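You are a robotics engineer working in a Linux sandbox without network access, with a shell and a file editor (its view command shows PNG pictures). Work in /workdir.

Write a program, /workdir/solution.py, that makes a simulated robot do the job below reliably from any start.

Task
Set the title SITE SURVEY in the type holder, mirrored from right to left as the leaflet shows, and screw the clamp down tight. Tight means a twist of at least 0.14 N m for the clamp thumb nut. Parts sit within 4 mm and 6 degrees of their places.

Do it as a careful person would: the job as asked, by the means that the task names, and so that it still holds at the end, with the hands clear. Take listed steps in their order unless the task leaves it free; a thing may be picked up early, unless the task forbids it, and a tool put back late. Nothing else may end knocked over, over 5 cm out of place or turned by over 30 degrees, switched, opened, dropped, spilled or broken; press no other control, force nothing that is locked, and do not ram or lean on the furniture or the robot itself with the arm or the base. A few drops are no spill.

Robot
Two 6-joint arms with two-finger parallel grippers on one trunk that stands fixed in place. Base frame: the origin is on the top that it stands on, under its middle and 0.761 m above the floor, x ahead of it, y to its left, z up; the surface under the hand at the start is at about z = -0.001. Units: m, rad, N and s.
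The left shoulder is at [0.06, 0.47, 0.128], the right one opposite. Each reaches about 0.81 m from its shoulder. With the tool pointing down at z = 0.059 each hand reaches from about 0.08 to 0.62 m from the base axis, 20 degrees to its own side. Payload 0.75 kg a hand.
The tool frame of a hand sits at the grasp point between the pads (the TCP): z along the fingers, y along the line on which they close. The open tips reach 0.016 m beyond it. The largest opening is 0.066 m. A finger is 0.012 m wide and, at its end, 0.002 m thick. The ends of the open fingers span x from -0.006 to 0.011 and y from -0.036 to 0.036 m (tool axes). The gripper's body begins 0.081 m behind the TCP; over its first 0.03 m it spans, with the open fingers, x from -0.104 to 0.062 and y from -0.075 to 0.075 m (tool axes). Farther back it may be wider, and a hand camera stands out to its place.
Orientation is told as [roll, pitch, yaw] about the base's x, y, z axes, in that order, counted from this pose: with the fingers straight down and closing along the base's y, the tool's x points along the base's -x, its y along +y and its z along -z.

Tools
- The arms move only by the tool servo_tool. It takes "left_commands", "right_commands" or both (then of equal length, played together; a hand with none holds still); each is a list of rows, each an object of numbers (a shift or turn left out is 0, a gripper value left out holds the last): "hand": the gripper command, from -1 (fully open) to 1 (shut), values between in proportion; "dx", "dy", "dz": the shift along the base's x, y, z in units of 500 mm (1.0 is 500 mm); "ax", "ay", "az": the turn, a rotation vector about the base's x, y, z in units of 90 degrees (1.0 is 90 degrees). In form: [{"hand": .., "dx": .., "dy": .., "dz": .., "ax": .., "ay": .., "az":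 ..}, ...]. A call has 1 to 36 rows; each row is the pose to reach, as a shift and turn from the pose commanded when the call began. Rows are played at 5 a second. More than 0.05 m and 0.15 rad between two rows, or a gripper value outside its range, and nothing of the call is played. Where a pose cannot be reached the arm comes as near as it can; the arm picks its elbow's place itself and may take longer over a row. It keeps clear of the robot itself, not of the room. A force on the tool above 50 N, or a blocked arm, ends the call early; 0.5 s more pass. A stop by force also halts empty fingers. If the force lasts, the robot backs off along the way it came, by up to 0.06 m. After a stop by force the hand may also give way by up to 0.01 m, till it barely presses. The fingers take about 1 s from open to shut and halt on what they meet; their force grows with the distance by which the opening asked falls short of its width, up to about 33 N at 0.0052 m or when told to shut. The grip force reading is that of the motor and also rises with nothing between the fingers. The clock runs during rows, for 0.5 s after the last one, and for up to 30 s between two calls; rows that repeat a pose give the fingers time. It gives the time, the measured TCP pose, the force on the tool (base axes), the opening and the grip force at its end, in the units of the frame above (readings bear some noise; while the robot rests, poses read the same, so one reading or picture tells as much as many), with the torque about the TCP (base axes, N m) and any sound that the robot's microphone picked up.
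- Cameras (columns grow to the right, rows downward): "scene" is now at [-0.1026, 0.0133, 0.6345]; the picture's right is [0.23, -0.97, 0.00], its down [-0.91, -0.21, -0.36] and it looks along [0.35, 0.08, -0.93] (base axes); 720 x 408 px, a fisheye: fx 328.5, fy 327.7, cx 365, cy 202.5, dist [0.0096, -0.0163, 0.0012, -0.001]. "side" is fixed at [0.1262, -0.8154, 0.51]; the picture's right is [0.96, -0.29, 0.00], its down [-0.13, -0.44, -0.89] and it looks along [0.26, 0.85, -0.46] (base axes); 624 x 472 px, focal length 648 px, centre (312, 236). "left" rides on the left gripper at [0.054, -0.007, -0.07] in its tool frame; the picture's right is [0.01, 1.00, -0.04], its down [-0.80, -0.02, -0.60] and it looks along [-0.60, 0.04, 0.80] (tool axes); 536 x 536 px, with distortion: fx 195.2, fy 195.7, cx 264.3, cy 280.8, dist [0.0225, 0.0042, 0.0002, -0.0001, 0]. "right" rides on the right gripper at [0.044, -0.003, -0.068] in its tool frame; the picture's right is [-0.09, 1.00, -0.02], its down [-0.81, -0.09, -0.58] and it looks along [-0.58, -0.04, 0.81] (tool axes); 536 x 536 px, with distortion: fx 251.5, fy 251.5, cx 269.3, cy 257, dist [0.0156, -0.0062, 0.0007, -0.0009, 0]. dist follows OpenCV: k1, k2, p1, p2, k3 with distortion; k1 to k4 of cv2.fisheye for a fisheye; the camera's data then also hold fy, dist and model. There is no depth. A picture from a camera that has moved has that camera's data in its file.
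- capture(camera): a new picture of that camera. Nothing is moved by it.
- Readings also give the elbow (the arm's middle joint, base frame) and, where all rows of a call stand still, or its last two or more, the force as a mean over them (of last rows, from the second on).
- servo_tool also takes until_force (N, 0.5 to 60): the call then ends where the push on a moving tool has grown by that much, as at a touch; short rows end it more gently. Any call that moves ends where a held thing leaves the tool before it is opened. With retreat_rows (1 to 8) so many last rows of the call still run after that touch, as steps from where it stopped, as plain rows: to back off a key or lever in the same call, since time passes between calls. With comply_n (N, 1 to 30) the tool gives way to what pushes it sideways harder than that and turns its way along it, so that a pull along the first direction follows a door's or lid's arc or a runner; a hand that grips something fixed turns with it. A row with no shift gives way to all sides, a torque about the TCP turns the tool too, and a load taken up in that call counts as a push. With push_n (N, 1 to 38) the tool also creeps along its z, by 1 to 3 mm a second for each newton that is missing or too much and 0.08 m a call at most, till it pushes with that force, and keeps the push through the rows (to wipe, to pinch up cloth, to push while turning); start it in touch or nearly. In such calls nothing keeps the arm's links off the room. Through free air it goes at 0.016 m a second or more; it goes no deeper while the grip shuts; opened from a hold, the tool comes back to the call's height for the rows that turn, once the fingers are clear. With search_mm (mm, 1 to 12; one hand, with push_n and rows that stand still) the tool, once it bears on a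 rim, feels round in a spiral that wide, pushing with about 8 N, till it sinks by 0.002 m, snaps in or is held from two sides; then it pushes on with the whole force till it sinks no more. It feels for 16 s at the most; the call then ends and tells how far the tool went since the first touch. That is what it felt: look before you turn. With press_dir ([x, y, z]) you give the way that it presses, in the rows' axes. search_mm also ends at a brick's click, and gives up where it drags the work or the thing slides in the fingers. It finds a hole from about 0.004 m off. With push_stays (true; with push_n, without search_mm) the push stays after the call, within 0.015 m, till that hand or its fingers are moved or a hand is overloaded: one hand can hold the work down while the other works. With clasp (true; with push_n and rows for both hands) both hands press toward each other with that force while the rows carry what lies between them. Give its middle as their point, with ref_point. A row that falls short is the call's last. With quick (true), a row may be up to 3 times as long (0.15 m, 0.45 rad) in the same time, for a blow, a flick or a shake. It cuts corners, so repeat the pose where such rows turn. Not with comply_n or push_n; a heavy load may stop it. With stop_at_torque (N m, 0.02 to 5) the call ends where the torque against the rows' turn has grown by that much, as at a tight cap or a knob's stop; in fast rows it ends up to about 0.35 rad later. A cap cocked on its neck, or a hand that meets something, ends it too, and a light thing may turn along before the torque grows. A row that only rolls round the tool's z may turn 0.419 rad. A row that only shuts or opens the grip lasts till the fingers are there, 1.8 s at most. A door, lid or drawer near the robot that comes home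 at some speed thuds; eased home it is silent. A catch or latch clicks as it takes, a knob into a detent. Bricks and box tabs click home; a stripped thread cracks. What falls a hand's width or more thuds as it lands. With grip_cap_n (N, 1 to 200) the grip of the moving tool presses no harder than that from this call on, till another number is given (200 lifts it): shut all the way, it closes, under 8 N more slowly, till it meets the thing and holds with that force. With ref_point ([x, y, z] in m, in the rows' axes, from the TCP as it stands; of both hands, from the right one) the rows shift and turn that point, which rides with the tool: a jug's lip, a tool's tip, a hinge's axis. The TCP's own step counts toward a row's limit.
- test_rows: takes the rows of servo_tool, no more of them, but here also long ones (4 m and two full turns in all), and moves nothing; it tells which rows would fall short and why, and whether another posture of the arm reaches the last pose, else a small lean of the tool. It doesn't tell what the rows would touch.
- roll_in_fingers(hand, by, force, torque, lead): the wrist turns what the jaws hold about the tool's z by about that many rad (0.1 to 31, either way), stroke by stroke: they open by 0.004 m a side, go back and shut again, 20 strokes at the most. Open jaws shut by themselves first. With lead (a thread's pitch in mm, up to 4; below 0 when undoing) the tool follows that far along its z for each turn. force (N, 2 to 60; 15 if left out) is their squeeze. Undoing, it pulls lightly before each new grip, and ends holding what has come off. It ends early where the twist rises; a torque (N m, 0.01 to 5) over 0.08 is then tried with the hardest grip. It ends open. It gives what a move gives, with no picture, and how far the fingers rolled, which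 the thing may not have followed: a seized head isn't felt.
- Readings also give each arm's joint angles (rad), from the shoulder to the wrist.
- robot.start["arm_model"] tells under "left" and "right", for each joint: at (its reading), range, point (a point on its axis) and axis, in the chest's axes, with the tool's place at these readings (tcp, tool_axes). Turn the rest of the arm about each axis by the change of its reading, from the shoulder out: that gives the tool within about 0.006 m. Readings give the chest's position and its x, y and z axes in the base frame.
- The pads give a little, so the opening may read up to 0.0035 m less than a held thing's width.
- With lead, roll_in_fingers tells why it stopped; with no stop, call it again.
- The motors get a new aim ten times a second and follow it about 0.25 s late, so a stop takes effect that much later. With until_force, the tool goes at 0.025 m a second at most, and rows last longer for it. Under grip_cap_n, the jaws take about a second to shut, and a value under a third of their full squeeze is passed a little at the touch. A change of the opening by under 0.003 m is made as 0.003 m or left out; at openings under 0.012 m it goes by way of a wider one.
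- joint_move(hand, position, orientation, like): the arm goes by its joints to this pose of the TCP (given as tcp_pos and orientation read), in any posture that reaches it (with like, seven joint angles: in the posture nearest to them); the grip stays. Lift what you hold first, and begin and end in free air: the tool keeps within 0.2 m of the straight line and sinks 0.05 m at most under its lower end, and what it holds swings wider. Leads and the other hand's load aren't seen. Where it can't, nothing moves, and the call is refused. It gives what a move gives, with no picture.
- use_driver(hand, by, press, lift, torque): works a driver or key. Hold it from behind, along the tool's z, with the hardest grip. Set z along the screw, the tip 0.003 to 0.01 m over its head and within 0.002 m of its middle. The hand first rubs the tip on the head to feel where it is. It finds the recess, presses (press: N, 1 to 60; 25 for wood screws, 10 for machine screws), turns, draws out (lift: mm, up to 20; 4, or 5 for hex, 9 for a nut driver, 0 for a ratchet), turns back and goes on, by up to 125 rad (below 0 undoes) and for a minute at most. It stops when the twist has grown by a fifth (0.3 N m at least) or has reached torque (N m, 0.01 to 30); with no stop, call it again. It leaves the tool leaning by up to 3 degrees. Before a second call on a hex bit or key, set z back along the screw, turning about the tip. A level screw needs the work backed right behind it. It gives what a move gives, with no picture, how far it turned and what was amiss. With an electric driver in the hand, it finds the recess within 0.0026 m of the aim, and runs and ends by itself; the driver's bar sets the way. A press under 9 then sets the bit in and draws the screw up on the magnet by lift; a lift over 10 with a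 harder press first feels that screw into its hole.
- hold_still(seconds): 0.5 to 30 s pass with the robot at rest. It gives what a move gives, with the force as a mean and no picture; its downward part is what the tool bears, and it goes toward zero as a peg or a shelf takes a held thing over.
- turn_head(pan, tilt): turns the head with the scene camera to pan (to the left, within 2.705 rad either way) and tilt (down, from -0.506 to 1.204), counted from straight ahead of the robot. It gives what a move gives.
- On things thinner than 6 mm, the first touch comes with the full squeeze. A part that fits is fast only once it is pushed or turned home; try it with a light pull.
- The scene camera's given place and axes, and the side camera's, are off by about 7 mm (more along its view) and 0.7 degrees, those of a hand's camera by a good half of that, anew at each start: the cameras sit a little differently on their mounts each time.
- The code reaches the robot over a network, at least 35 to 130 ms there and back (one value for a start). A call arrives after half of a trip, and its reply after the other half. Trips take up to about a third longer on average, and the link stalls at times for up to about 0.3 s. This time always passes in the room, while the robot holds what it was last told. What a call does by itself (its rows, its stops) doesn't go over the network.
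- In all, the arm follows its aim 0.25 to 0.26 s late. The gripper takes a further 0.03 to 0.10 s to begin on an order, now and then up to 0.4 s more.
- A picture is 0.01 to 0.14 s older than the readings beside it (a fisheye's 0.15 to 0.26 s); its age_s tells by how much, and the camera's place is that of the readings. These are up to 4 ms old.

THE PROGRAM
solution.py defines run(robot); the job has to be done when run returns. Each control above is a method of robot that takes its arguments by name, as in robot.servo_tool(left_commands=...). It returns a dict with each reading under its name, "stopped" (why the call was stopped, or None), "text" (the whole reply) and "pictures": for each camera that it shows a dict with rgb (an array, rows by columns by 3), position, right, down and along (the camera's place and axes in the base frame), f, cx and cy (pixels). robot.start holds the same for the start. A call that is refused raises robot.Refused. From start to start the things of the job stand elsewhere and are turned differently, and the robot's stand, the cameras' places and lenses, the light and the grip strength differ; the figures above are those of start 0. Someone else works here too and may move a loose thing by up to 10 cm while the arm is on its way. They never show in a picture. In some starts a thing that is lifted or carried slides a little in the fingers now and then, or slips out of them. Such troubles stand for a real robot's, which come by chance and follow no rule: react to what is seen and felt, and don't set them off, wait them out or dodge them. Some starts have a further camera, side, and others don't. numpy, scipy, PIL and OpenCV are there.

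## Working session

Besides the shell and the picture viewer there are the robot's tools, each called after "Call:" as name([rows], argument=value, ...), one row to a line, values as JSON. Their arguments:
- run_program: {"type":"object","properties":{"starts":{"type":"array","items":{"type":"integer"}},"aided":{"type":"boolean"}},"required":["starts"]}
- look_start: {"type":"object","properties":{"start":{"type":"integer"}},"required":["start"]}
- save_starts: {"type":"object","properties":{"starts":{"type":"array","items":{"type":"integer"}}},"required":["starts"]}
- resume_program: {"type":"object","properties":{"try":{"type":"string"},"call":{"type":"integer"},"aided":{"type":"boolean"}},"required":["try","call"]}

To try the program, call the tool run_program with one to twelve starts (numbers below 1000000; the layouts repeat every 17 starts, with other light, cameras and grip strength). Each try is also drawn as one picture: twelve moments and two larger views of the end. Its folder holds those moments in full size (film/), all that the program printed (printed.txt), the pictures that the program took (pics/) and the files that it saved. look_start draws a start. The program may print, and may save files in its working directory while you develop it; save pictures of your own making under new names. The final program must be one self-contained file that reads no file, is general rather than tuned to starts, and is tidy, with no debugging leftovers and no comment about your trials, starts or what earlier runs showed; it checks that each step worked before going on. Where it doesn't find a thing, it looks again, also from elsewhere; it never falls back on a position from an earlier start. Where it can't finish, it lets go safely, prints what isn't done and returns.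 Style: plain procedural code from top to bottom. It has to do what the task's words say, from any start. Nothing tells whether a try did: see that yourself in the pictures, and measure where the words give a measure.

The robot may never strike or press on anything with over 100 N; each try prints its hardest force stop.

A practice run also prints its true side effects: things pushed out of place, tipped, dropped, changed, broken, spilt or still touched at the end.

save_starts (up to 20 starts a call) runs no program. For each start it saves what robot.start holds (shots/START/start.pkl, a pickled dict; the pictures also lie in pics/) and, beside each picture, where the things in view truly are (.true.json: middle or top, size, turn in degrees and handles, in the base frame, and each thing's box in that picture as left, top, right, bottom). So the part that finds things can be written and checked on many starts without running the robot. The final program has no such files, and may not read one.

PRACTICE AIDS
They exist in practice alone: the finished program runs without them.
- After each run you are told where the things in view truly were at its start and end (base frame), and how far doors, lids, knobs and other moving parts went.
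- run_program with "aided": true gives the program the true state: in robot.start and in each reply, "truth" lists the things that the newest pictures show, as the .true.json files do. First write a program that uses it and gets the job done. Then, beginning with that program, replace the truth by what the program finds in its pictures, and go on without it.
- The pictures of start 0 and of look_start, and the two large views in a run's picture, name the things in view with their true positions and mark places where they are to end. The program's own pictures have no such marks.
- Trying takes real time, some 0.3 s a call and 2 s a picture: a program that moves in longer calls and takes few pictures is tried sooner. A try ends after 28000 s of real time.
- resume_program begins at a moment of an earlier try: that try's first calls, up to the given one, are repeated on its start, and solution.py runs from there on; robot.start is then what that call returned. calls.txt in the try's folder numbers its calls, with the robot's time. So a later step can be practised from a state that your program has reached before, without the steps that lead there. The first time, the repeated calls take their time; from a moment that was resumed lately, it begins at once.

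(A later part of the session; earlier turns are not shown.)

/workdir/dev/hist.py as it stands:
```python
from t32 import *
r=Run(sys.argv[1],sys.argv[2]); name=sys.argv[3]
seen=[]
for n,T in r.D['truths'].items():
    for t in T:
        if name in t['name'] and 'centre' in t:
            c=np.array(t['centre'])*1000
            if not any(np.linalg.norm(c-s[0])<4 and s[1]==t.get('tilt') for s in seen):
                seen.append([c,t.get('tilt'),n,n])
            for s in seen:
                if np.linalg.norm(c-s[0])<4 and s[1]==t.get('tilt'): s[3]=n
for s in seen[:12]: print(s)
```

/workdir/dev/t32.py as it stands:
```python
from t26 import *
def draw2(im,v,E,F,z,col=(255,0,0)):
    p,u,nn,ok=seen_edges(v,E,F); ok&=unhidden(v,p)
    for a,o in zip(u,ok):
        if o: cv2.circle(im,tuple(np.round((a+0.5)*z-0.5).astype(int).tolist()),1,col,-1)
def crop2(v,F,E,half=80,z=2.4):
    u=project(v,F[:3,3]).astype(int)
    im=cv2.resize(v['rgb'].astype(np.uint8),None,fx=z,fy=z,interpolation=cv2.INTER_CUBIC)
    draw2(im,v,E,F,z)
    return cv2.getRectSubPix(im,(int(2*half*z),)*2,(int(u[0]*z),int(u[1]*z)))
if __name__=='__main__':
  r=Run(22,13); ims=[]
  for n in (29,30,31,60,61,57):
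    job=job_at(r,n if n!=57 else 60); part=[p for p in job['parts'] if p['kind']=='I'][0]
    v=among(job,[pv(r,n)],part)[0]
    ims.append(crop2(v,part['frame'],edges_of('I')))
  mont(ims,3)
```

```bash
cd /workdir; W=210 ./lg 27 7 | awk '/^\[219 /{f=1} /^\[302 /{f=0} f' | grep -v 'tumbled\|refit\|step\|stock' ; cd dev; python3 hist.py 27 7 'brass r'
```

```text
[219 855] seat 0.917 [0.6 0.1 -1.4 -0.8 0.2 -0.1] moved [-1 1 0 0 0.1 -0.2]
[219 855] DROPPED ' ' 30 36
[219 864] REPLY test drop []
[219 864] MISHAP the left arm was stopped: test drop
[219 864] checkpoint 555
[239 913] holder 0.897 [0.4 -0.4 0 0 0 0.1]
[239 913] bar [0.82, 0.59] [-114.7 5.3 9.5 -0.1 0 -18.] 0.101
[239 913] strays 36 0.89(-64,-84) 0.44(-104,-34) 0.29(-122,52) 0.29(-134,14) 0.28(64,52) 0.26(-24,-90) 0.23(2,-94) 0.21(-176,-208) missing ['S', ' ']
[239 913] covered []
[241 929] SET 'E' 0.826 [-0.1 0.1 0.1 0 -0.1 -0.] 0.89 TRUE e [-0.4 0.4 1.1] yaw 0 tilt 0
[243 937] SET ' ' 0.358 [0.1 -0.4 0 0 0 -0.] False TRUE e [-0.6 -11.3 3.4] yaw 0 tilt 0
[248 954] inspect [26.97 34.65 19.4] 0.502 None
[253 987] inspect [-64 -84 12.] 1.0 ('S', array([-62.6, -86.1, 7.1, -14.8, 120.8, -120.7]), 'TRUE s [-0.3 0.2 1.4] yaw 38 tilt 90')
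[258 1022] inspect [-104 -34 12.] 0.635 (' ', array([-107.1, -28.6, 0 , 64.6, 71.8, 72.1]), 'TRUE type clamp bar [-7 34.1 10.5] yaw -17 tilt 0')
[263 1048] inspect [-122 52 12.] 0.357 None
[268 1075] inspect [-134 14 12.] 0.453 None
[273 1102] inspect [64 52 12.] 0.892 (' ', array([66.9, 51.6, 5.1, 49 , -92.7, -94.2]), 'TRUE word spacer [0.1 0.1 1.3] yaw 43 tilt 90')
[273 1102] checkpoint 675
[273 1102] MOVE ' ' left cost 0.557 lean [0.96 0.] j3 [1.31 0.96] opening 37.0 [66.88 51.63 5.08] to [-140 -120 5.3]
[274 1113] relocate ' ' 0.888 [-0.1 -0.1 0 0 0 -1.1]
[275 1114] relocate ' ' 0.853 [0.1 0.2 0 0 0 0.7]
[275 1117] gripped 20.082 21.0 19.2 [-0.2 0.2 -0.6 0 0.1 0.1]
[276 1117] seat 0.874 [-1.6 0.1 -0.9 -0.3 -0.1 0.2] moved [0.8 -0.8 0 -0.1 -0.1 -0.3]
[277 1124] hold 0.918 [0.2 0 0.5 0 -0.4 -0.] at [-140.8 -120.1 58.1 85.5 35.5 35.4] gap 19.0 TRUE word spacer [0.6 0 -0.] yaw -10 tilt 90
[278 1125] hold 0.855 [0 0 0.1 0 -0.3 -0.] at [-140.1 -121.1 14 85.5 35.3 35.1] gap 19.0 TRUE word spacer [-0.2 0 0.8] yaw 251 tilt 90
[278 1127] down [-0.2 -0.9 -0.6 -0.2 0.2 -0.1]
[278 1127] down [-0.2 -0.9 -0.6 -0.2 0.2 -0.1]
[278 1127] down [-0.2 -0.9 -0.6 -0.2 0.2 -0.1]
[279 1129] relocate ' ' 0.887 [0.2 -0.2 0 0 0 0.6]
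[279 1129] MOVE ' ' right cost 3.263 lean [45 45.] j3 [1.82 1.91] opening 37.0 [-139.97 -121.02 5.3] to [-140 -120 9.4]
[280 1145] relocate ' ' 0.842 [0.2 0.4 0 0 0 -1.7]
[281 1147] relocate ' ' 0.747 [-0.8 0.4 0 0 0 1.8]
[281 1149] gripped 20.088 21.0 18.4 [0.3 0.7 0.3 -0.1 -0.1 -0.3]
[282 1149] seat 0.809 [0.7 0 -0.3 -0.1 0 -0.2] moved [0 0.1 0 0.1 0.1 -0.]
[283 1155] hold 0.782 [0 0 0 0 -0.2 -0.] at [-141.6 -120.8 59.4 0.6 0.8 89.9] gap 19.0 TRUE word spacer [0.1 -0.2 0.9] yaw -89 tilt 1
[284 1157] hold 0.715 [0 0 0 0 -0.1 -0.] at [-140.7 -120.5 14.9 0.7 0.6 89.8] gap 19.0 TRUE word spacer [0.4 0.5 0.9] yaw -90 tilt 1
[284 1158] down [0.8 -0.2 -0.3 0.1 0.1 -0.2]
[284 1158] down [0.8 -0.2 -0.3 0.1 0.1 -0.2]
[284 1158] down [0.8 -0.2 -0.3 0.1 0.1 -0.2]
[285 1160] relocate ' ' 0.829 [-0.1 0.5 0 0 0 0.1]
[285 1160] MOVE ' ' left cost 0.49 lean [0 0.] j3 [0.93 1.18] opening 37.0 [-139.3 -119.75 9.4] to [10.88 -23.96 18.8]
[286 1177] relocate ' ' 0.895 [0.3 0.1 0 0 0 -0.4]
[287 1178] relocate ' ' 0.899 [-0.1 0 0 0 0 0.2]
[287 1184] gripped 20.082 21.0 17.1 [-0.1 0.1 -0.5 0 0.1 0.2]
[288 1184] seat 0.911 [0.1 0 0 -0.2 0.2 0.2] moved [0 0.2 0 0 0.1 -0.1]
[289 1193] hold 0.843 [0 -0.1 0 0 -0.4 0.] at [8.8 -18.9 51.8 0.7 0.3 -0.1] gap 19.0 TRUE word spacer [0.6 0.2 0.] yaw 180 tilt 0
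[290 1194] hold 0.901 [0 0 0 0 -0.1 0.] at [8.4 -17.9 32.4 0.4 0.1 0.] gap 19.0 TRUE word spacer [-0.1 0.4 0.4] yaw 180 tilt 0
[290 1199] pushed 0.631
[292 1211] SET ' ' 0.785 [-0.1 0.3 0 0 0 0.] False TRUE word spacer [0.3 -0.4 1.2] yaw 180 tilt 0
[292 1211] checkpoint 735
[292 1211] MOVE 'S' right cost 3.27 lean [45.14 45.] j3 [1.85 1.9] opening 32.0 [-62.62 -86.1 7.09] to [-140 -120 11.6]
[293 1219] relocate 'S' 0.786 [0 -0.2 0 0 0 -0.2]
[294 1221] relocate 'S' 0.841 [0 0.1 0 0 0 -0.7]
[294 1229] gripped 20.088 21.0 17.9 [1.1 -0.4 -0.1 0.5 -0.4 -0.]
[295 1229] seat 0.78 [0.8 0 -0.1 -0.1 -0.4 0.5] moved [0.8 0.5 0 0 0 -0.4]
[296 1235] hold 0.815 [0.1 0 0.1 0 0.1 0.] at [-139.7 -120 52.3 -0.3 0.3 -90.4] gap 19.0 TRUE s [-0.6 0 0.6] yaw -89 tilt 0
[297 1237] hold 0.768 [0 0 0 0 0.1 0.] at [-139.3 -121 18.2 0.1 0.4 -90.6] gap 19.0 TRUE s [-0.1 -0.1 0.8] yaw -89 tilt 0
[297 1238] down [1.2 0.3 0.3 0.3 -0.2 -0.2]
[297 1238] down [1.2 0.3 0.3 0.3 -0.2 -0.2]
[297 1238] down [1.2 0.3 0.3 0.3 -0.2 -0.2]
[298 1240] relocate 'S' 0.693 [1.9 -0.3 0 0 0 -3.6]
[298 1240] MOVE 'S' left cost 0.479 lean [0 0.] j3 [0.92 1.25] opening 37.0 [-136.89 -119.98 11.6] to [10.87 -11.17 21.]
[299 1254] relocate 'S' 0.909 [-1.7 0.6 0 0 0 4.9]
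[300 1255] relocate 'S' 0.887 [-0.1 0 0 0 0 -0.1]
[300 1257] gripped 20.08 21.0 17.6 [-0.3 -0.3 0.6 -0.1 0.5 0.1]
[301 1257] seat 0.884 [0.6 0.1 1.3 0 0.6 -0.5] moved [0 -0.2 0 0.1 0 0.6]
[301 1257] DROPPED 'S' 32 36
[301 1266] REPLY test drop []
[301 1266] MISHAP the left arm was stopped: test drop
[301 1266] checkpoint 768
[321 1317] holder 0.89 [0.4 -0.6 0 0 0 0.1]
[321 1317] bar [0.83, 0.6] [-114.5 5.2 9.8 0 0 -18.] 0.024
[321 1317] strays 35 0.91(-52,-286) 0.80(-64,-36) 0.42(-108,-34) 0.36(-174,-310) 0.34(-26,-86) 0.25(-176,50) 0.25(-38,16) 0.24(-134,18) missing ['S']
[321 1317] covered []
[323 1334] SET ' ' 0.789 [-0.1 0.3 0 0 0 0.] False TRUE word spacer [0.3 -0.4 1.2] yaw 180 tilt 0
[325 1339] SET 'S' 0.211 [-0.1 1 0 0 0 0.] -0.154 TRUE word spacer [0.4 -13.9 -0.9] yaw 180 tilt 0
[330 1357] inspect [-3.62 -10.32 19.4] 0.51 None
[335 1387] inspect [-52 -286 12.] 0.802 ('L', array([-50.4, -287.2, 6 , -90.5, 1.6, -0.2]), 'TRUE l [-0.3 1.3 1.4] yaw 40 tilt 90')
[340 1417] inspect [-64 -36 12.] 0.951 ('S', array([-64.5, -35.4, 6.9, -41.9, -100.8, 100.8]), 'TRUE s [0.8 0.3 1.5] yaw -58 tilt 90')
[340 1417] checkpoint 854
[340 1417] MOVE 'S' left cost 3.586 lean [40.02 50.] j3 [0.88 1.3] opening 37.0 [-64.48 -35.37 6.92] to [-80 -90 11.6]
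[341 1431] relocate 'S' 0.755 [0.7 0.5 0 0 0 -0.2]
[342 1432] relocate 'S' 0.832 [0.3 0.4 0 0 0 -0.2]
[342 1435] gripped 20.081 21.0 18.1 [1.1 0.2 2.4 0 0.2 0.2]
[343 1437] relocate 'S' 0.794 [0.2 -0.8 0 0 0 0.1]
[343 1439] gripped 20.081 21.0 18.2 [-0.5 -1.2 0.6 -0.4 -0.3 -0.]
[344 1439] seat 0.83 [-0.6 0.2 1.9 -0.5 0 0.3] moved [0.8 -0.3 0 0 0.1 -0.]
[345 1447] hold 0.88 [0 0 0 0 -0.2 -0.] at [-80.4 -89.4 59 -0.1 0.6 -89.9] gap 19.0 TRUE s [0.5 0.2 1.2] yaw -89 tilt 0
[346 1448] hold 0.897 [0 0 0 0 -0.1 -0.] at [-80 -89.5 20.8 -0.2 0.4 -89.9] gap 19.0 TRUE s [0.1 0.4 1.4] yaw -89 tilt 0
[346 1449] down [0.3 -0.1 -1.2 0.1 0.3 0.1]
[346 1449] down [0.3 -0.1 -1.2 0.1 0.3 0.1]
[346 1449] down [0.3 -0.1 -1.2 0.1 0.3 0.1]
[347 1452] relocate 'S' 0.862 [-0.7 0.2 0 0 0 -178.5]
[347 1452] MOVE 'S' left cost 0.437 lean [0 0.] j3 [1.03 1.25] opening 37.0 [-80.47 -89.84 11.6] to [10.78 -11.16 21.]
[348 1456] relocate 'S' 0.893 [0.2 0 0 0 0 -0.6]
[349 1457] relocate 'S' 0.898 [-0.1 -0.1 0 0 0 -0.1]
[349 1459] gripped 20.081 21.0 18.0 [0.7 -0.6 0.5 0.2 -0.5 -0.2]
[350 1459] seat 0.88 [0 0.1 0.7 -0.3 -0.3 -0.3] moved [0.5 -0.4 0 0.1 0.1 0.1]
[351 1468] hold 0.853 [-0.1 0 0.1 0 -0.3 0.] at [8.2 -4.1 54.9 0.7 -0.1 0.3] gap 19.0 TRUE s [-0.1 -0.6 0.1] yaw 180 tilt 0
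[352 1470] hold 0.882 [-0.1 0 0 0.1 -0.1 -0.] at [6.8 -4.4 33.3 0.4 0 -0.3] gap 19.0 TRUE s [0.3 -0.3 0.5] yaw 179 tilt 0
[352 1475] pushed 0.689
[354 1486] SET 'S' 0.839 [0 0.3 0.1 0 0 -0.] 0.864 TRUE s [0.2 -0.4 1.1] yaw 180 tilt 0
[354 1486] checkpoint 898
[354 1486] MOVE 'U' right cost 0.83 lean [16 16.] j3 [1.39 0.82] opening 37.0 [-30.84 -178.33 11.6] to [10.84 4.81 21.]
[355 1496] relocate 'U' 0.895 [0.2 -0.1 0 0 0 2.1]
[356 1498] relocate 'U' 0.831 [-0.2 0.1 0 0 0 -0.6]
[356 1501] gripped 20.089 21.0 19.3 [-0.4 -0.9 -0.1 -0.6 0.3 0.3]
[357 1501] seat 0.803 [1 -0.1 -0.8 0.3 0.7 -0.] moved [0.1 -0.8 0 0 -0.1 0.2]
[358 1507] hold 0.799 [0 0 0.1 0 -0.1 0.] at [8.3 10.8 52.3 0 -0.2 0.2] gap 19.0 TRUE u [-0.2 -0.8 0.6] yaw 0 tilt 0
[359 1508] hold 0.792 [0 -0.1 0.1 0 0.1 -0.] at [5.3 8 27.9 -0.7 0.5 0.1] gap 19.0 TRUE u [-0.6 -0.9 0.6] yaw 0 tilt 1
[359 1513] pushed 0.691
[361 1525] SET 'U' 0.797 [0 0.3 0 0 0 -0.] 0.945 TRUE u [0 -0.2 1.2] yaw 0 tilt 0
[361 1525] checkpoint 922
[361 1525] MOVE 'R' right cost 0.914 lean [16 16.] j3 [2.24 0.68] opening 37.0 [-37.44 -334.99 11.6] to [10.92 21.21 21.]
[362 1528] relocate 'R' 0.874 [0 0 0 0 0 0.5]
[363 1530] relocate 'R' 0.857 [0.1 0 0 0 0 0.3]
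[363 1534] gripped 20.09 21.0 17.1 [0.1 0.4 -0.8 -0.1 0.3 0.]
[364 1534] seat 0.859 [-0.7 0 -1.4 -0.1 -0.1 0.1] moved [0.2 0.3 0 0.1 0.2 -0.]
[364 1534] DROPPED 'R' 4 19
[364 1537] REPLY test drop []
[364 1537] MISHAP the right arm was stopped: test drop
[364 1537] checkpoint 933
[384 1585] holder 0.892 [0.5 -0.5 0 0 0 0.]
[384 1585] bar [0.86, 0.61] [-114.5 5.1 10 0.1 0 -18.] 0.084
[384 1585] strays 32 0.96(18,-290) 0.90(-72,-280) 0.43(-108,-34) 0.37(-174,-332) 0.28(-28,-86) 0.24(-30,84) 0.23(-138,6) 0.22(20,92) missing ['R']
[384 1585] covered []
[386 1596] SET 'U' 0.813 [-0.1 0.4 0.1 0 0 -0.] 0.919 TRUE u [0.1 -0.3 1.1] yaw 0 tilt 0
[388 1602] SET 'R' 0.255 [0 0.2 0 0 0 0.] -0.092 TRUE u [0 -16.9 1.2] yaw 0 tilt 0
[393 1623] inspect [18 -290 12.] 0.937 ('R', array([19.6, -290.4, 7.8, 85.7, 35.4, 34.6]), 'TRUE r [-0.7 -0.1 0.6] yaw 246 tilt 90')
[393 1623] checkpoint 997
[393 1623] MOVE 'R' right cost 3.354 lean [45.82 45.] j3 [1.57 1.69] opening 32.0 [19.65 -290.41 7.81] to [-80 -80 11.6]
[394 1631] relocate 'R' 0.716 [-0.6 0.9 0 0 0 -0.9]
[395 1632] relocate 'R' 0.876 [-0.5 0.8 0 0 0 0.4]
[395 1635] gripped 20.09 21.0 17.7 [-1.1 -0.5 0.2 0.3 0.3 -0.]
[396 1635] seat 0.865 [-0.4 -0.1 -0.3 -0.1 0.5 -0.2] moved [-1.4 -0.1 0 0 0 0.1]
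[397 1641] slid? 0.63 0.868 [1.8 0 0.6 0 2.7 0.]
[397 1641] hold 0.868 [1.8 0 0.6 0 2.7 0.] at [-79.5 -80.3 58.2 -1.5 -1.6 89.8] gap 19.0 TRUE r [0.1 -0.3 2.1] yaw 89 tilt 3
[398 1642] hold 0.848 [0 0 0 0 0.2 0.1] at [-80.8 -80.6 18.8 0.4 -0.1 89.8] gap 19.0 TRUE r [0.3 0 2.4] yaw 89 tilt 1
[398 1644] down [-0.2 0.3 -0.4 0.2 0 -0.2]
[398 1644] down [-0.2 0.3 -0.4 0.2 0 -0.2]
[398 1644] down [-0.2 0.3 -0.4 0.2 0 -0.2]
[399 1646] relocate 'R' 0.855 [-0.4 0.3 0 0 0 -0.5]
[399 1646] MOVE 'R' left cost 0.387 lean [0 0.] j3 [1.1 1.4] opening 37.0 [-80.6 -79.44 11.6] to [10.89 21.27 21.]
[400 1662] relocate 'R' 0.904 [0.2 0.2 0 0 0 0.1]
[401 1664] relocate 'R' 0.87 [0 0 0 0 0 -0.7]
[401 1667] gripped 20.293 21.0 18.7 [-0.2 0.7 -2 -0.2 0.1 -0.]
[402 1668] relocate 'R' 0.861 [-0.2 1.4 0 0 0 -0.1]
[402 1670] gripped 20.082 21.0 17.7 [0.4 -0.3 0.3 0.1 0.1 -0.]
[403 1670] seat 0.853 [-0.3 0.2 0.6 -0.2 0.3 -0.2] moved [-0.2 -0.2 0 0.1 0.1 0.2]
[404 1680] hold 0.847 [-0.1 0 0.1 0 -0.5 0.] at [8.3 26.9 55.8 0.8 -0.1 -0.1] gap 19.0 TRUE r [0.9 0 0.2] yaw 0 tilt 0
[405 1682] hold 0.874 [-0.1 0 0 0.1 -0.3 0.] at [7.4 25.9 36.1 0.5 -0.2 -0.4] gap 19.0 TRUE r [0.6 0.1 0.9] yaw 0 tilt 0
[405 1686] pushed 0.61
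[407 1697] SET 'R' 0.845 [-0.1 0.3 0.1 0 0 -0.] 0.89 TRUE r [0.1 -0.1 1.1] yaw 0 tilt 0
[407 1697] checkpoint 1042
[407 1697] MOVE 'V' left cost 0.264 lean [0 0.] j3 [2.46 1.48] opening 37.0 [-58 324.25 11.6] to [10.93 38.55 21.]
[408 1701] relocate 'V' 0.916 [0.5 0.1 0 0 0 -1.3]
[409 1703] relocate 'V' 0.891 [-0.2 0.1 0 0 0 -0.3]
[409 1705] gripped 20.082 21.0 18.4 [-0.2 -0.2 -0.1 -0.1 0 -0.]
[410 1705] seat 0.847 [-0.4 0.1 -0.4 0.2 0 0.] moved [-0.5 0.2 0 0 -0.1 -0.2]
[410 1705] DROPPED 'V' 10 13
[410 1710] REPLY test drop []
[410 1710] MISHAP the left arm was stopped: test drop
[410 1710] checkpoint 1051
[430 1761] holder 0.781 [0.4 -0.6 0 0 0 -0.]
[430 1761] bar [0.81, 0.58] [-114.7 5.3 9.5 -0.1 0 -18.1] 0.073
[430 1761] strays 36 0.94(-72,-280) 0.44(6,92) 0.43(-104,-34) 0.28(-26,-90) 0.28(-130,26) 0.26(-120,58) 0.23(-30,84) 0.22(-176,208) missing ['V']
[430 1761] covered []
[432 1776] SET 'R' 0.826 [-0.1 0.6 0.1 0 -0.1 -0.] 0.897 TRUE r [0.1 -0.2 1.1] yaw 0 tilt 0
[434 1781] SET 'V' 0.257 [0 -1 0 0 0 0.] -0.319 TRUE r [0.1 -15.8 1.2] yaw 0 tilt 0
[439 1798] inspect [9.12 45.26 19.4] 0.715 ('L', array([7.3, 38.6, 1.3, 54.9, -76 , -64.1]), 'TRUE r [3.6 -17.1 20.9] yaw 0 tilt 0')
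[444 1829] inspect [-72 -280 12.] 0.774 ('L', array([-70.7, -281.7, 6 , -85.9, 35.8, -34.1]), 'TRUE l [0.2 0.2 1.4] yaw 130 tilt 90')
[449 1859] inspect [6 92 12.] 1.028 ('V', array([4.8, 90.2, 27.8, -89.6, -0.8, 1.9]), 'TRUE v [0.1 -0.4 0.7] yaw 89 tilt 90')
[449 1859] checkpoint 1137
[449 1859] MOVE 'V' left cost 3.296 lean [44.6 45.] j3 [2.18 1.35] opening 37.0 [4.8 90.15 27.79] to [-80 -80 11.6]
[450 1867] relocate 'V' 0.827 [0 -0.7 0 0 0 -0.9]
[451 1869] relocate 'V' 0.878 [-0.1 -0.4 0 0 0 0.7]
[451 1872] gripped 20.08 21.0 17.8 [-0.7 -0.4 0.8 0.2 0.4 -0.5]
[452 1872] seat 0.874 [0.8 0.3 -0.2 -0.7 -0.4 0.3] moved [-1.3 -0.1 0 0 -0.2 -0.3]
[453 1878] hold 0.894 [0 -0.1 0 0 -0.1 -0.1] at [-81.6 -78.4 59.2 -0.9 0.8 -89.8] gap 19.0 TRUE v [0.2 0.1 1.] yaw -89 tilt 1
[454 1879] hold 0.884 [0 0 0.1 0 -0.2 -0.] at [-79.6 -79.1 18.5 -0.2 0.8 -89.6] gap 19.0 TRUE v [0.2 -0.4 1.6] yaw -89 tilt 0
[454 1881] down [0 -0.5 -1.4 -0.1 0 0.3]
[454 1881] down [0 -0.5 -1.4 -0.1 0 0.3]
[454 1881] down [0 -0.5 -1.4 -0.1 0 0.3]
[455 1884] relocate 'V' 0.851 [-0.5 -0.2 0 0 0 1.1]
[455 1884] MOVE 'V' left cost 0.384 lean [0 0.] j3 [1.07 1.48] opening 37.0 [-80.47 -80.72 11.6] to [10.91 38.38 21.]
[456 1890] relocate 'V' 0.915 [0.2 -0.1 0 0 0 -0.8]
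[457 1892] relocate 'V' 0.897 [0.1 0 0 0 0 -0.7]
[457 1894] gripped 20.079 21.0 19.5 [0.9 0.8 -0.1 0.2 -0.2 0.1]
[458 1894] seat 0.907 [0.4 0.1 -0.1 0.3 0.2 -0.2] moved [0.2 1 0 -0.2 0 0.2]
[459 1898] hold 0.843 [0 0.1 0.1 0.1 -0.3 0.] at [8.6 45.1 56.8 0.7 -0.2 -0.2] gap 19.0 TRUE v [0.7 -0.1 0.2] yaw 0 tilt 0
[460 1901] hold 0.907 [0 0 0 0.1 0 0.] at [6.6 44.1 35.4 0.1 -0.1 -0.2] gap 19.0 TRUE v [0.5 0 0.6] yaw 0 tilt 0
[460 1906] pushed 1.074
[462 1917] SET 'V' 0.835 [0 0.8 0.1 0 -0.1 -0.1] 0.873 TRUE v [0.2 0.4 1.1] yaw 0 tilt 0
[462 1917] checkpoint 1176
[462 1917] MOVE 'E' right cost 0.407 lean [0 0.] j3 [1.57 1.36] opening 29.6 [76.56 -295.7 11.6] to [-80 -80 11.6]
[463 1924] relocate 'E' 0.837 [-0.1 0.1 0 0 0 0.]
[464 1926] relocate 'E' 0.82 [0.2 0 0 0 0 -0.2]
[464 1927] gripped 12.688 13.6 18.6 [0 -0.1 0.1 0.1 0.1 0.]
[465 1927] seat 0.831 [0.5 0.1 -0.9 -0.3 -0.1 -0.1] moved [-0.4 0.3 0 0 -0.1 0.1]
[466 1930] hold 0.857 [0 0.1 0 0 -0.3 0.1] at [-79.6 -80.3 57.4 0 0.6 90.] gap 12.0 TRUE e [0.1 -0.3 0.7] yaw 89 tilt 0
[467 1932] hold 0.84 [0 -0.1 0 0 -0.1 0.] at [-79.5 -80.1 19.6 0 0.1 89.9] gap 12.0 TRUE e [0.1 0.6 0.5] yaw 89 tilt 1
[467 1933] down [0.7 0.3 0.2 -0.1 -0.1 -0.1]
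[467 1933] down [0.7 0.3 0.2 -0.1 -0.1 -0.1]
[467 1933] down [0.7 0.3 0.2 -0.1 -0.1 -0.1]
[468 1936] relocate 'E' 0.854 [-0.2 0.2 0 0 0 -1.3]
[468 1936] MOVE 'E' left cost 0.369 lean [0 0.] j3 [1.1 1.54] opening 37.0 [-79.53 -79.44 11.6] to [10.95 54.25 21.]
[469 1949] relocate 'E' 0.924 [0.1 0 0 0 0 0.6]
[470 1950] relocate 'E' 0.879 [0 0 0 0 0 0.7]
[470 1953] gripped 20.079 21.0 17.7 [-0.4 0.2 0.4 0 0 -0.]
[471 1953] seat 0.874 [0.5 0.2 0.6 -0.1 0.1 0.1] moved [-0.1 0.2 0 0.1 0.2 -0.3]
[471 1953] DROPPED 'E' 32 36
[471 1962] REPLY test drop []
< truncated lines 213-218 >
[493 2027] SET 'V' 0.832 [-0.2 1.3 0.1 0 0 0.] 0.909 TRUE v [0.3 -0.2 1.1] yaw 1 tilt 0
[495 2033] SET 'E' 0.24 [0 0.1 0 0 0 0.] 0.118 TRUE v [0.2 -14.9 1.2] yaw 1 tilt 0
[500 2050] inspect [-3.64 50.94 19.4] 0.575 None
[505 2080] inspect [-72 -280 12.] 0.783 ('L', array([-70.7, -281.7, 6 , -86.1, 35.8, -34.2]), 'TRUE l [0.2 0.3 1.4] yaw 132 tilt 90')
[510 2111] inspect [-54 32 12.] 0.953 ('E', array([-55.9, 31.3, 6.4, -24.3, -113.3, 113.3]), 'TRUE e [0.8 -0.1 1.] yaw 67 tilt 90')
[510 2111] checkpoint 1288
[510 2111] MOVE 'E' left cost 3.457 lean [44.83 45.] j3 [1.01 1.35] opening 32.0 [-55.92 31.27 6.39] to [-80 -80 11.6]
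[511 2125] relocate 'E' 0.755 [0.6 1.2 0 0 0 -0.7]
[512 2126] relocate 'E' 0.814 [-0.3 0.3 0 0 0 0.4]
[512 2128] gripped 20.08 21.0 17.2 [0.5 -0.2 -0.7 -0.3 0.1 -0.]
[513 2128] seat 0.792 [-0.3 0.1 -0.5 0.1 -0.2 -0.2] moved [0 -0.4 0 -0.1 0 -0.1]
[514 2137] hold 0.849 [0 0 0.2 0.1 -0.5 -0.1] at [-80.4 -79.8 58.9 -0.2 0.8 -90.2] gap 19.0 TRUE e [-0.1 0.3 1.4] yaw -89 tilt 0
[515 2139] hold 0.848 [-0.1 0 0 0.1 -0.2 -0.] at [-79.9 -80.1 20.3 -0.4 0.6 -90.] gap 19.0 TRUE e [0.5 -0.4 0.8] yaw -89 tilt 0
[515 2140] down [1.8 0.6 -1.5 -0.2 0 0.3]
[515 2140] down [1.8 0.6 -1.5 -0.2 0 0.3]
[515 2140] down [1.8 0.6 -1.5 -0.2 0 0.3]
[516 2142] relocate 'E' 0.851 [-0.3 0 0 0 0 -0.2]
[516 2142] MOVE 'E' left cost 0.374 lean [0 0.] j3 [1.08 1.54] opening 37.0 [-78.52 -79.45 11.6] to [10.9 54.34 21.]
[517 2149] relocate 'E' 0.917 [0.1 0.1 0 0 0 0.6]
[518 2150] relocate 'E' 0.876 [0 0 0 0 0 -0.6]
[518 2155] gripped 20.08 21.0 18.7 [0.5 -0.6 0.3 -0.4 -0.1 -0.2]
[519 2155] seat 0.878 [1 0.2 0.4 -0.3 0 -0.3] moved [-0.4 -0.3 0 -0.2 -0.1 0.]
[520 2159] hold 0.828 [0 0 0.1 0 -0.4 0.1] at [8.1 61.6 54.2 1 -0.1 -0.4] gap 19.0 TRUE e [0.2 0.4 0.7] yaw 0 tilt 0
[521 2160] hold 0.856 [0 0 0 0.1 -0.2 0.] at [8 61.6 34.4 0.7 -0.3 -0.3] gap 19.0 TRUE e [0.4 0.4 0.4] yaw 0 tilt 0
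[521 2164] pushed 0.915
[523 2175] SET 'E' 0.851 [0 0.3 0.1 0 0 -0.] 0.882 TRUE e [0.2 0.7 1.1] yaw 0 tilt 0
[523 2175] checkpoint 1328
[523 2175] MOVE 'Y' left cost 0.235 lean [0 0.] j3 [2.07 1.6] opening 37.0 [42.06 266.58 11.6] to [10.93 70.02 21.]
[524 2181] relocate 'Y' 0.906 [0.1 0.1 0 0 0 0.4]
[525 2183] relocate 'Y' 0.863 [-0.1 -0.1 0 0 0 -0.2]
[525 2184] gripped 20.608 21.0 4.5 [-0.6 -0.2 0.6 -0.1 -0.2 0.]
[526 2184] seat 0.906 [1 0 0.2 0 0.1 -0.] moved [-0.2 0.6 0 0.1 0.1 -0.]
[526 2184] DROPPED 'Y' 10 36
[526 2188] REPLY test drop []
[526 2188] MISHAP the left arm was stopped: test drop
[526 2188] checkpoint 1336
[546 2238] holder 0.854 [0.5 -0.5 0 0 0 -0.]
[546 2238] bar [0.86, 0.62] [-114.5 5.1 10 0 0 -18.] 0.018
[546 2238] strays 37 0.95(-72,-280) 0.45(-106,-34) 0.38(-174,42) 0.29(24,88) 0.28(-26,-90) 0.27(-126,42) 0.26(-32,-64) 0.24(-176,194) missing []
[546 2238] covered []
[548 2253] SET 'E' 0.848 [0 0.3 0.2 0 0 -0.] 0.886 TRUE e [0.2 0.7 1.] yaw 0 tilt 0
[548 2253] checkpoint 1386
[548 2253] MOVE 'Y' left cost 0.238 lean [0 0.] j3 [2.02 1.6] opening 37.0 [34.19 234.64 11.6] to [10.89 69.99 21.]
[549 2257] relocate 'Y' 0.915 [0 0 0 0 0 0.3]
[550 2259] relocate 'Y' 0.886 [0 -0.1 0 0 0 -0.]
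[550 2262] gripped 20.29 21.0 18.3 [0.2 0.9 -0.5 0.2 0.5 -0.1]
[551 2262] seat 0.893 [-1.2 0.1 -0.7 -0.6 0 -0.] moved [-1 0.1 0 0 0.2 -0.2]
[551 2266] REPLY stopped in row 14 (left hand): the held thing left the tool; the commanded pose is now the measured one ['stopped in row 14 (left hand): the held thing left the tool; the commanded pose is now 
[551 2266] MISHAP the left arm was stopped: stopped in row 14 (left hand): the held thing left the tool; the commanded pose is now the measured one
[551 2266] checkpoint 1395
[571 2314] holder 0.844 [0.5 -0.6 0 0 0 -0.]
[571 2314] bar [0.86, 0.62] [-114.5 5.2 10 0 0 -18.] 0.051
[571 2314] strays 40 0.96(2,204) 0.90(-72,-280) 0.44(-106,-34) 0.40(-174,-286) 0.37(26,86) 0.31(-24,-90) 0.31(-244,-420) 0.28(-126,42) missing ['Y']
[571 2314] covered []
[573 2331] SET 'E' 0.853 [0 0.3 0.1 0 0 -0.] 0.884 TRUE e [0.2 0.7 1.1] yaw 0 tilt 0
[575 2336] SET 'Y' 0.271 [0 0.6 0.1 0 0 0.] -0.179 TRUE e [0.2 -15.2 1.1] yaw 0 tilt 0
[580 2354] inspect [2 204 12.] 1.01 ('Y', array([4.6, 205.8, 8.3, 40.9, -100.9, -101.3]), 'TRUE y [0.5 -0.7 1.2] yaw 262 tilt 90')
[580 2354] checkpoint 1459
[580 2354] MOVE 'Y' left cost 0.426 lean [0.42 0.] j3 [2.02 1.11] opening 37.0 [4.64 205.77 8.31] to [-80 -80 8.85]
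[581 2364] relocate 'Y' 0.849 [0 0 0 0 0 -0.7]
[582 2366] relocate 'Y' 0.773 [-0.2 0.1 0 0 0 0.1]
[582 2368] gripped 20.078 21.0 19.0 [0.5 -0.4 -0.2 -0.1 0.1 0.2]
[583 2368] seat 0.807 [0.4 0.1 -0.3 -0.3 -0.1 0.4] moved [-0.1 0 0 0 -0.1 -0.2]
[584 2375] hold 0.774 [0 -0.1 0 0 -0.4 -0.] at [-79.3 -79 57.9 85.4 35.6 35.2] gap 19.0 TRUE y [0.1 0.6 1.2] yaw 252 tilt 90
[585 2376] hold 0.739 [0 0 0 0 -0.3 0.] at [-78.6 -78.9 17.5 85.6 35.5 35.4] gap 19.0 TRUE y [-0.6 0.4 0.5] yaw 222 tilt 90
[585 2378] down [1.6 -0.3 1.2 -0.2 0.1 0.4]
[585 2378] down [-0.4 -0.2 -0.2 -0.3 0.4 0.1]
[585 2378] down [-0.4 -0.2 -0.2 -0.3 0.4 0.1]
[586 2381] relocate 'Y' 0.808 [-0.1 0.1 0 0 0 0.5]
[586 2381] MOVE 'Y' right cost 3.315 lean [45 45.] j3 [1.48 1.69] opening 37.0 [-80.47 -80.11 8.85] to [-80 -80 11.6]
[587 2396] relocate 'Y' 0.675 [-0.7 0.4 0 0 0 2.1]
[588 2398] relocate 'Y' 0.845 [0 0.1 0 0 0 -0.8]
[588 2400] gripped 20.618 21.0 13.1 [0.6 0.4 -1.5 0.4 -0.1 -0.3]
[589 2400] seat 0.852 [-0.7 0.1 -1.4 -0.9 0.4 -0.4] moved [0.7 0.3 0 0 -0.1 0.4]
[590 2406] hold 0.856 [0 0 0.1 -0.1 0.1 0.] at [-80.4 -79.3 59.4 0.3 -0.3 89.4] gap 19.0 TRUE y [-0.1 -0.1 0.8] yaw 89 tilt 1
[591 2408] hold 0.839 [0 0 0.1 0 0 -0.] at [-79.8 -79.5 18.5 0 -0.1 89.4] gap 19.0 TRUE y [0.4 0 0.5] yaw 89 tilt 1
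[591 2409] down [1 0.7 0.2 0.1 -0.4 -0.7]
[591 2409] down [1 0.7 0.2 0.1 -0.4 -0.7]
[591 2409] down [1 0.7 0.2 0.1 -0.4 -0.7]
[592 2412] relocate 'Y' 0.796 [-0.5 0 0 0 0 -1.]
[592 2412] MOVE 'Y' left cost 0.362 lean [0 0.] j3 [1.1 1.6] opening 37.0 [-79.55 -79.29 11.6] to [10.88 70 21.]
[593 2428] relocate 'Y' 0.903 [0.2 0.4 0 0 0 -0.1]
[594 2430] relocate 'Y' 0.892 [-0.1 -0.1 0 0 0 0.5]
[594 2432] gripped 20.289 21.0 18.0 [-0.4 -0.1 0.2 0 0.3 0.1]
[595 2432] seat 0.865 [0.6 0.2 0.5 0 0.7 -0.3] moved [0.1 -0.7 0 0 -0.1 0.3]
[596 2441] hold 0.843 [0 0 -0.1 0 -0.1 0.] at [7.6 74.7 54.9 0.5 -0.1 -0.4] gap 19.0 TRUE y [0.4 0 1.1] yaw 0 tilt 0
[597 2443] hold 0.82 [0 -0.1 -0.1 0.1 -0.2 -0.1] at [7.4 74.6 33.3 0.2 -0.1 -0.1] gap 19.0 TRUE y [0.6 -1 1.6] yaw 0 tilt 0
[597 2444] packed 0.311 13.155
[597 2448] pushed -0.047
[599 2459] SET 'Y' 0.856 [0.1 0.6 0.1 0 0 -0.] 0.905 TRUE y [0.1 -0.3 1.1] yaw 0 tilt 0
[599 2459] checkpoint 1518
[599 2459] MOVE 'bar' left cost 0.956 lean [0.05 7.45] j3 [1.59 1.4] opening 46.1 [-114.53 5.16 10.02] to [-16.15 -0.52 36.36]
[600 2462] relocate 'bar' 0.877 [0 0 0 0 0 -0.]
[601 2463] relocate 'bar' 0.869 [0 0 0 0 0 -0.]
[601 2471] gripped 29.059 30.1 33.0 [0.1 1.3 0.8 0.3 0.4 0.2]
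[602 2471] seat 0.9 [-1.1 0.1 1.1 -0.6 0 0.1] moved [-0.7 0.4 0 0.1 0 0.1]
[603 2474] hold 0.853 [0.1 0 0.1 0 -0.1 -0.] at [-15.3 -0.2 49.4 -0.1 -7.1 0.2] gap 27.5 TRUE type clamp bar [0.4 0.2 0.2] yaw 0 tilt 7
[604 2475] hold 0.789 [0.1 -0.1 -0.3 0 0.2 -0.1] at [-16.4 0 39 0.1 -7.2 -0.] gap 27.5 TRUE type clamp bar [0.5 0 0.1] yaw 0 tilt 7
[604 2477] lower 0.906 [0.2 -0.6 -0.9 0 -0.1 -0.1] [4.0, -6.0, 1.0]
[604 2478] lower 2.773 [-0.1 0 -2.8 0 0 0.1] [-2.5, 4.3, 1.1]
[605 2478] hold 0.809 [-0.2 0 -0.2 -0.1 0.3 0.] at [-16.2 -0.7 30.6 0.3 -7.3 -0.] gap 27.5 TRUE type clamp bar [0.2 -0.3 0.1] yaw 0 tilt 7
[607 2488] SET 'bar' 0.901 [0 0 0.5 0 0 -0.] False TRUE type clamp bar [0.5 -0.6 0.9] yaw 0 tilt 0
[607 2488] checkpoint 1547
[607 2488] MOVE 'nut' left cost 0.335 lean [0 0.] j3 [2.17 1.56] opening 38.0 [-133.53 145.11 10.] to [-18.32 51.48 39.]
[608 2498] relocate 'nut' 0.987 [0.1 0.1 0 0 0 4.7]
[609 2500] relocate 'nut' 0.928 [0 0 0 0 0 -0.4]
[609 2502] gripped 19.549 22.0 19.3 [1.2 -0.4 -0.4 0 -0.2 0.1]
[610 2502] seat 0.917 [-1 0.2 0.1 -0.1 -0.1 0.] moved [0 -0.4 0 0 0 0.]
[610 2502] DROPPED 'nut' 27 32
[610 2510] REPLY test drop []
[610 2510] MISHAP the left arm was stopped: test drop
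[610 2510] checkpoint 1557
[630 2559] holder 0.848 [0.5 -0.5 0 0 0 0.]
[630 2559] strays 33 0.90(-72,-280) 0.64(-40,62) 0.59(-44,44) 0.59(-110,-34) 0.53(-112,34) 0.39(-28,90) 0.37(-38,-52) 0.36(-24,-92) missing ['nut']
[630 2559] covered []
[632 2573] SET 'nut' 0.257 [0 0 5.3 0 0 -0.] False TRUE e [29.5 4 -10.5] yaw 0 tilt 0
[637 2594] inspect [-72 -280 12.] 0.773 ('L', array([-70.7, -281.7, 6 , -86 , 36 , -34.]), 'TRUE l [0.3 0.3 1.4] yaw 128 tilt 90')
[642 2625] inspect [-40 62 12.] 0.071 None
[647 2650] inspect [-44 44 12.] 0.0 None
[652 2675] inspect [-112 34 12.] 0.0 None
[657 2700] inspect [-28 90 12.] 0.0 None
[662 2725] inspect [-38 -52 12.] 0.0 None
[662 2725] checkpoint 1673
[662 2725] MOVE 'nut' left cost 0.336 lean [0 0.] j3 [2.14 1.55] opening 38.0 [-199.75 113.86 4.] to [-18.41 51.41 39.]
[663 2738] relocate 'nut' 0.972 [0 -0.1 0 0 0 -4.8]
[664 2739] relocate 'nut' 0.951 [0 0.1 0 0 0 0.5]
[664 2742] gripped 20.923 22.0 17.3 [0.6 -0.9 -0.3 0.3 0 -0.1]
[665 2742] seat 0.963 [0.6 0.2 0.6 0 0.2 -0.2] moved [0.1 -1.1 0 0 0 -0.]
[666 2746] hold 0.888 [0 0 0 0 0 -0.] at [-18 51.7 48.1 0 -0.1 -60.] gap 19.8 TRUE clamp thumb nut [0.3 0.3 0.5] yaw 265 tilt 0
[667 2746] hold 0.954 [0 0 0.1 0 0.1 -0.] at [-18.5 51 45.4 -0.2 0.2 -60.3] gap 19.8 TRUE clamp thumb nut [0.7 -0.1 -0.] yaw 265 tilt 1
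[667 2748] lower 0.867 [0 -0.3 -0.9 0.1 0.1 0.] [4.3, -5.4, 0.1]
[667 2749] lower 4.302 [-0.1 0.6 -4.3 0.3 0.3 0.] [-5.2, 5.5, 0.8]
[668 2749] hold 0.95 [0 0 0 0 -0.1 0.] at [-18.6 51.7 34.5 0.2 0.3 -60.1] gap 20.0 TRUE clamp thumb nut [0.8 0.3 0.3] yaw 265 tilt 0
[668 2753] started [0.4 -0.4 -4.7 -0.2 -0.1 -78.6] [0.4, -0.9, 0.2]
[670 2760] SET 'nut' 0.971 [0 0 6.8 0 0 -0.] False TRUE clamp thumb nut [0.7 -0.4 0.7] yaw 185 tilt 0
[670 2760] checkpoint 1697
[671 2770] nut 34.271 0.879 [-0.1 0.1] TRUE clamp thumb nut [0.7 -0.5 0.6] yaw 185 tilt 0
[672 2771] nut 34.398 0.824 [-0.1 -0.] TRUE clamp thumb nut [0.8 -0.4 0.5] yaw 185 tilt 0
[672 2773] grip [3.7 0 20.] 19.8 0.05
[672 2776] stroke 0.13
[673 2780] nut 33.738 0.842 [-0.1 -0.1] TRUE clamp thumb nut [0.8 -0.3 0.1] yaw 265 tilt 0
[673 2783] grip [3.3 0.4 20.9] 19.8 0.05
[673 2786] stroke 0.16
[674 2791] nut 32.79 0.869 [-0.2 0.] TRUE clamp thumb nut [0.8 -0.4 -0.] yaw -32 tilt 0
[674 2792] grip [3.5 0.5 20.8] 19.5 0.05
[674 2796] stroke 0.13
[675 2800] nut 31.834 0.843 [-0.2 1.] TRUE clamp thumb nut [0.9 -0.3 0.9] yaw 39 tilt 0
[675 2802] grip [3.8 0.2 21.] 20.0 0.05
[675 2805] stroke 0.17
[676 2809] nut 30.891 0.861 [-0.2 0.9] TRUE clamp thumb nut [0.9 -0.3 0.8] yaw 101 tilt 0
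[676 2810] grip [4 0.5 21.1] 19.5 0.05
[676 2814] stroke 0.13
[677 2818] nut 31.08 0.851 [-0.2 0.2] TRUE clamp thumb nut [0.9 0.4 -0.4] yaw 174 tilt 0
[677 2821] grip [3 0.4 20.3] 20.0 0.05
[677 2824] stroke 0.08
[678 2828] nut 29.328 0.845 [-1.1 1.] TRUE clamp thumb nut [0.8 -0.3 0.3] yaw 236 tilt 0
[678 2830] grip [4.1 0.2 21.] 19.2 0.05
[678 2831] twist -2.3 0.07 18.5
[678 2832] twist -2.0 0.08 18.5
[678 2832] twist -1.7 0.11 18.5
[678 2833] twist -1.6 0.05 18.5
[678 2834] twist -1.3 0.06 18.5
[678 2835] twist -1.0 0.0 18.5
[678 2836] twist -0.7 0.03 18.5
[678 2836] twist -0.4 0.06 18.5
[678 2837] twist -0.1 0.04 18.5
[678 2838] twist 0.2 0.02 18.5
[678 2839] twist 0.5 0.02 18.5
[678 2840] twist 0.8 0.06 18.5
[678 2840] twist 1.1 0.02 18.5
[678 2841] twist 1.4 0.06 18.5
[678 2842] twist 1.7 0.07 18.5
[678 2843] twist 2.0 -0.01 18.5
[678 2844] twist 2.3 0.09 18.5
[678 2844] twist 2.4 0.04 18.5
[679 2849] nut 28.679 0.84 [-0.9 1.] TRUE clamp thumb nut [0.7 0.7 0.9] yaw -39 tilt 0
[679 2850] grip [3.2 0.5 21.1] 19.5 0.05
[679 2851] twist -2.3 0.09 19.5
[679 2852] twist -2.2 0.09 19.5
[679 2853] twist -2.1 0.08 19.5
[679 2854] twist -1.8 0.05 19.5
[679 2854] twist -1.5 0.05 19.5
[679 2855] twist -1.2 0.03 19.5
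[679 2856] twist -0.9 0.06 19.5
[679 2857] twist -0.6 0.07 19.5
[679 2858] twist -0.3 0.02 19.5
[679 2859] twist 0.0 0.02 19.5
[679 2860] twist 0.3 0.01 19.5
[679 2860] twist 0.6 0.05 19.5
[679 2861] twist 0.9 0.04 19.5
[679 2862] twist 1.2 0.04 19.5
[679 2863] twist 1.5 0.02 19.5
[679 2864] twist 1.8 0.05 19.5
[679 2864] twist 2.1 0.09 18.5
[679 2865] twist 2.2 0.22 18.5
[679 2866] twist 2.3 0.3 18.5
[679 2868] checkpoint 1789
[679 2868] MISHAP the part 'nut' was not found
[679 2868] checkpoint 1789
[699 2920] holder 0.796 [-0.4 0.5 0 0 0 0.]
[699 2920] strays 31 0.95(-72,-280) 0.59(-110,-34) 0.54(-110,34) 0.35(-42,44) 0.33(-38,-54) 0.28(-24,-92) 0.20(-176,194) 0.20(124,396) missing ['nut']
[699 2920] covered []
[701 2934] SET 'nut' 0.309 [0 0 5.9 0 0 0.] False TRUE t [30 2.1 -11.1] yaw 0 tilt 0
[706 2956] inspect [-72 -280 12.] 0.777 ('L', array([-70.7, -281.7, 6 , -85.7, 35.9, -34.1]), 'TRUE l [0.3 1.3 1.4] yaw 129 tilt 90')
[711 2983] inspect [-24 -92 12.] 0.0 None
[716 3013] inspect [-176 194 6.] 0.0 None
[721 3038] inspect [124 396 12.] 0.0 None
[726 3065] inspect [-176 -204 6.] 0.332 None
[731 3096] inspect [-176 164 6.] 0.0 None
[731 3096] checkpoint 1906
[731 3096] MISHAP the part 'nut' was not found
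[731 3096] checkpoint 1906
[751 3153] holder 0.783 [-0.4 0.4 0 0 0 0.]
[751 3153] strays 30 0.90(-72,-280) 0.61(-42,44) 0.58(-110,-34) 0.50(-112,36) 0.38(-174,26) 0.38(-30,88) 0.36(-24,-92) 0.34(-38,-50) missing ['nut']
[751 3153] covered []
[753 3166] SET 'nut' 0.352 [0 0 5.9 0 0 -0.] False TRUE t [29.9 2.2 -11.1] yaw 0 tilt 0
[758 3188] inspect [-72 -280 12.] 0.765 ('L', array([-70.7, -281.7, 6 , -86.1, 36.1, -33.8]), 'TRUE l [0.4 1.3 1.4] yaw 129 tilt 90')
[763 3219] inspect [-174 26 6.] 0.0 None
[768 3250] inspect [-176 -314 6.] 0.276 None
[773 3277] inspect [112 400 6.] 0.0 None
[778 3303] inspect [-14 402 6.] 0.0 None
[783 3329] inspect [198 118 6.] 0.0 None
[783 3329] checkpoint 2023
[783 3329] MISHAP the part 'nut' was not found
[783 3329] checkpoint 2023
[803 3384] holder 0.839 [-0.6 0.5 0 0 0 0.]
[803 3384] strays 31 0.90(-72,-280) 0.57(-112,-34) 0.57(-38,62) 0.53(-110,34) 0.43(-40,42) 0.34(-174,18) 0.33(-24,94) 0.32(-36,-72) missing ['nut']
[803 3384] covered []
[805 3398] SET 'nut' 0.312 [0 0 5.8 0 0 -0.] False TRUE t [29.9 2.2 -11.] yaw 0 tilt 0
[810 3420] inspect [-72 -280 12.] 0.775 ('L', array([-70.7, -281.7, 6 , -85.9, 36.1, -34.]), 'TRUE l [0.3 1.3 1.4] yaw 129 tilt 90')
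[815 3447] inspect [-36 -72 12.] 0.0 None
[820 3473] inspect [-10 -400 6.] 0.0 None
[825 3499] inspect [-134 -400 6.] 0.0 None
[830 3525] inspect [-168 -382 12.] 0.0 None
[835 3554] inspect [162 -128 12.] 0.0 None
[835 3554] checkpoint 2139
[835 3554] MISHAP the part 'nut' was not found
[835 3554] checkpoint 2139
[array([ 335., -261.,   14.]), 0, 1, 364]
[array([ 386., -215.,   11.]), 90, 365, 396]
[array([280., -23.,  60.]), 3, 397, 397]
[array([279., -23.,  23.]), 1, 398, 398]
[array([279., -22.,  14.]), 0, 399, 403]
[array([357.,  84.,  56.]), 0, 404, 404]
[array([356.,  83.,  38.]), 0, 405, 405]
[array([359.,  79.,  24.]), 0, 406, 835]
```

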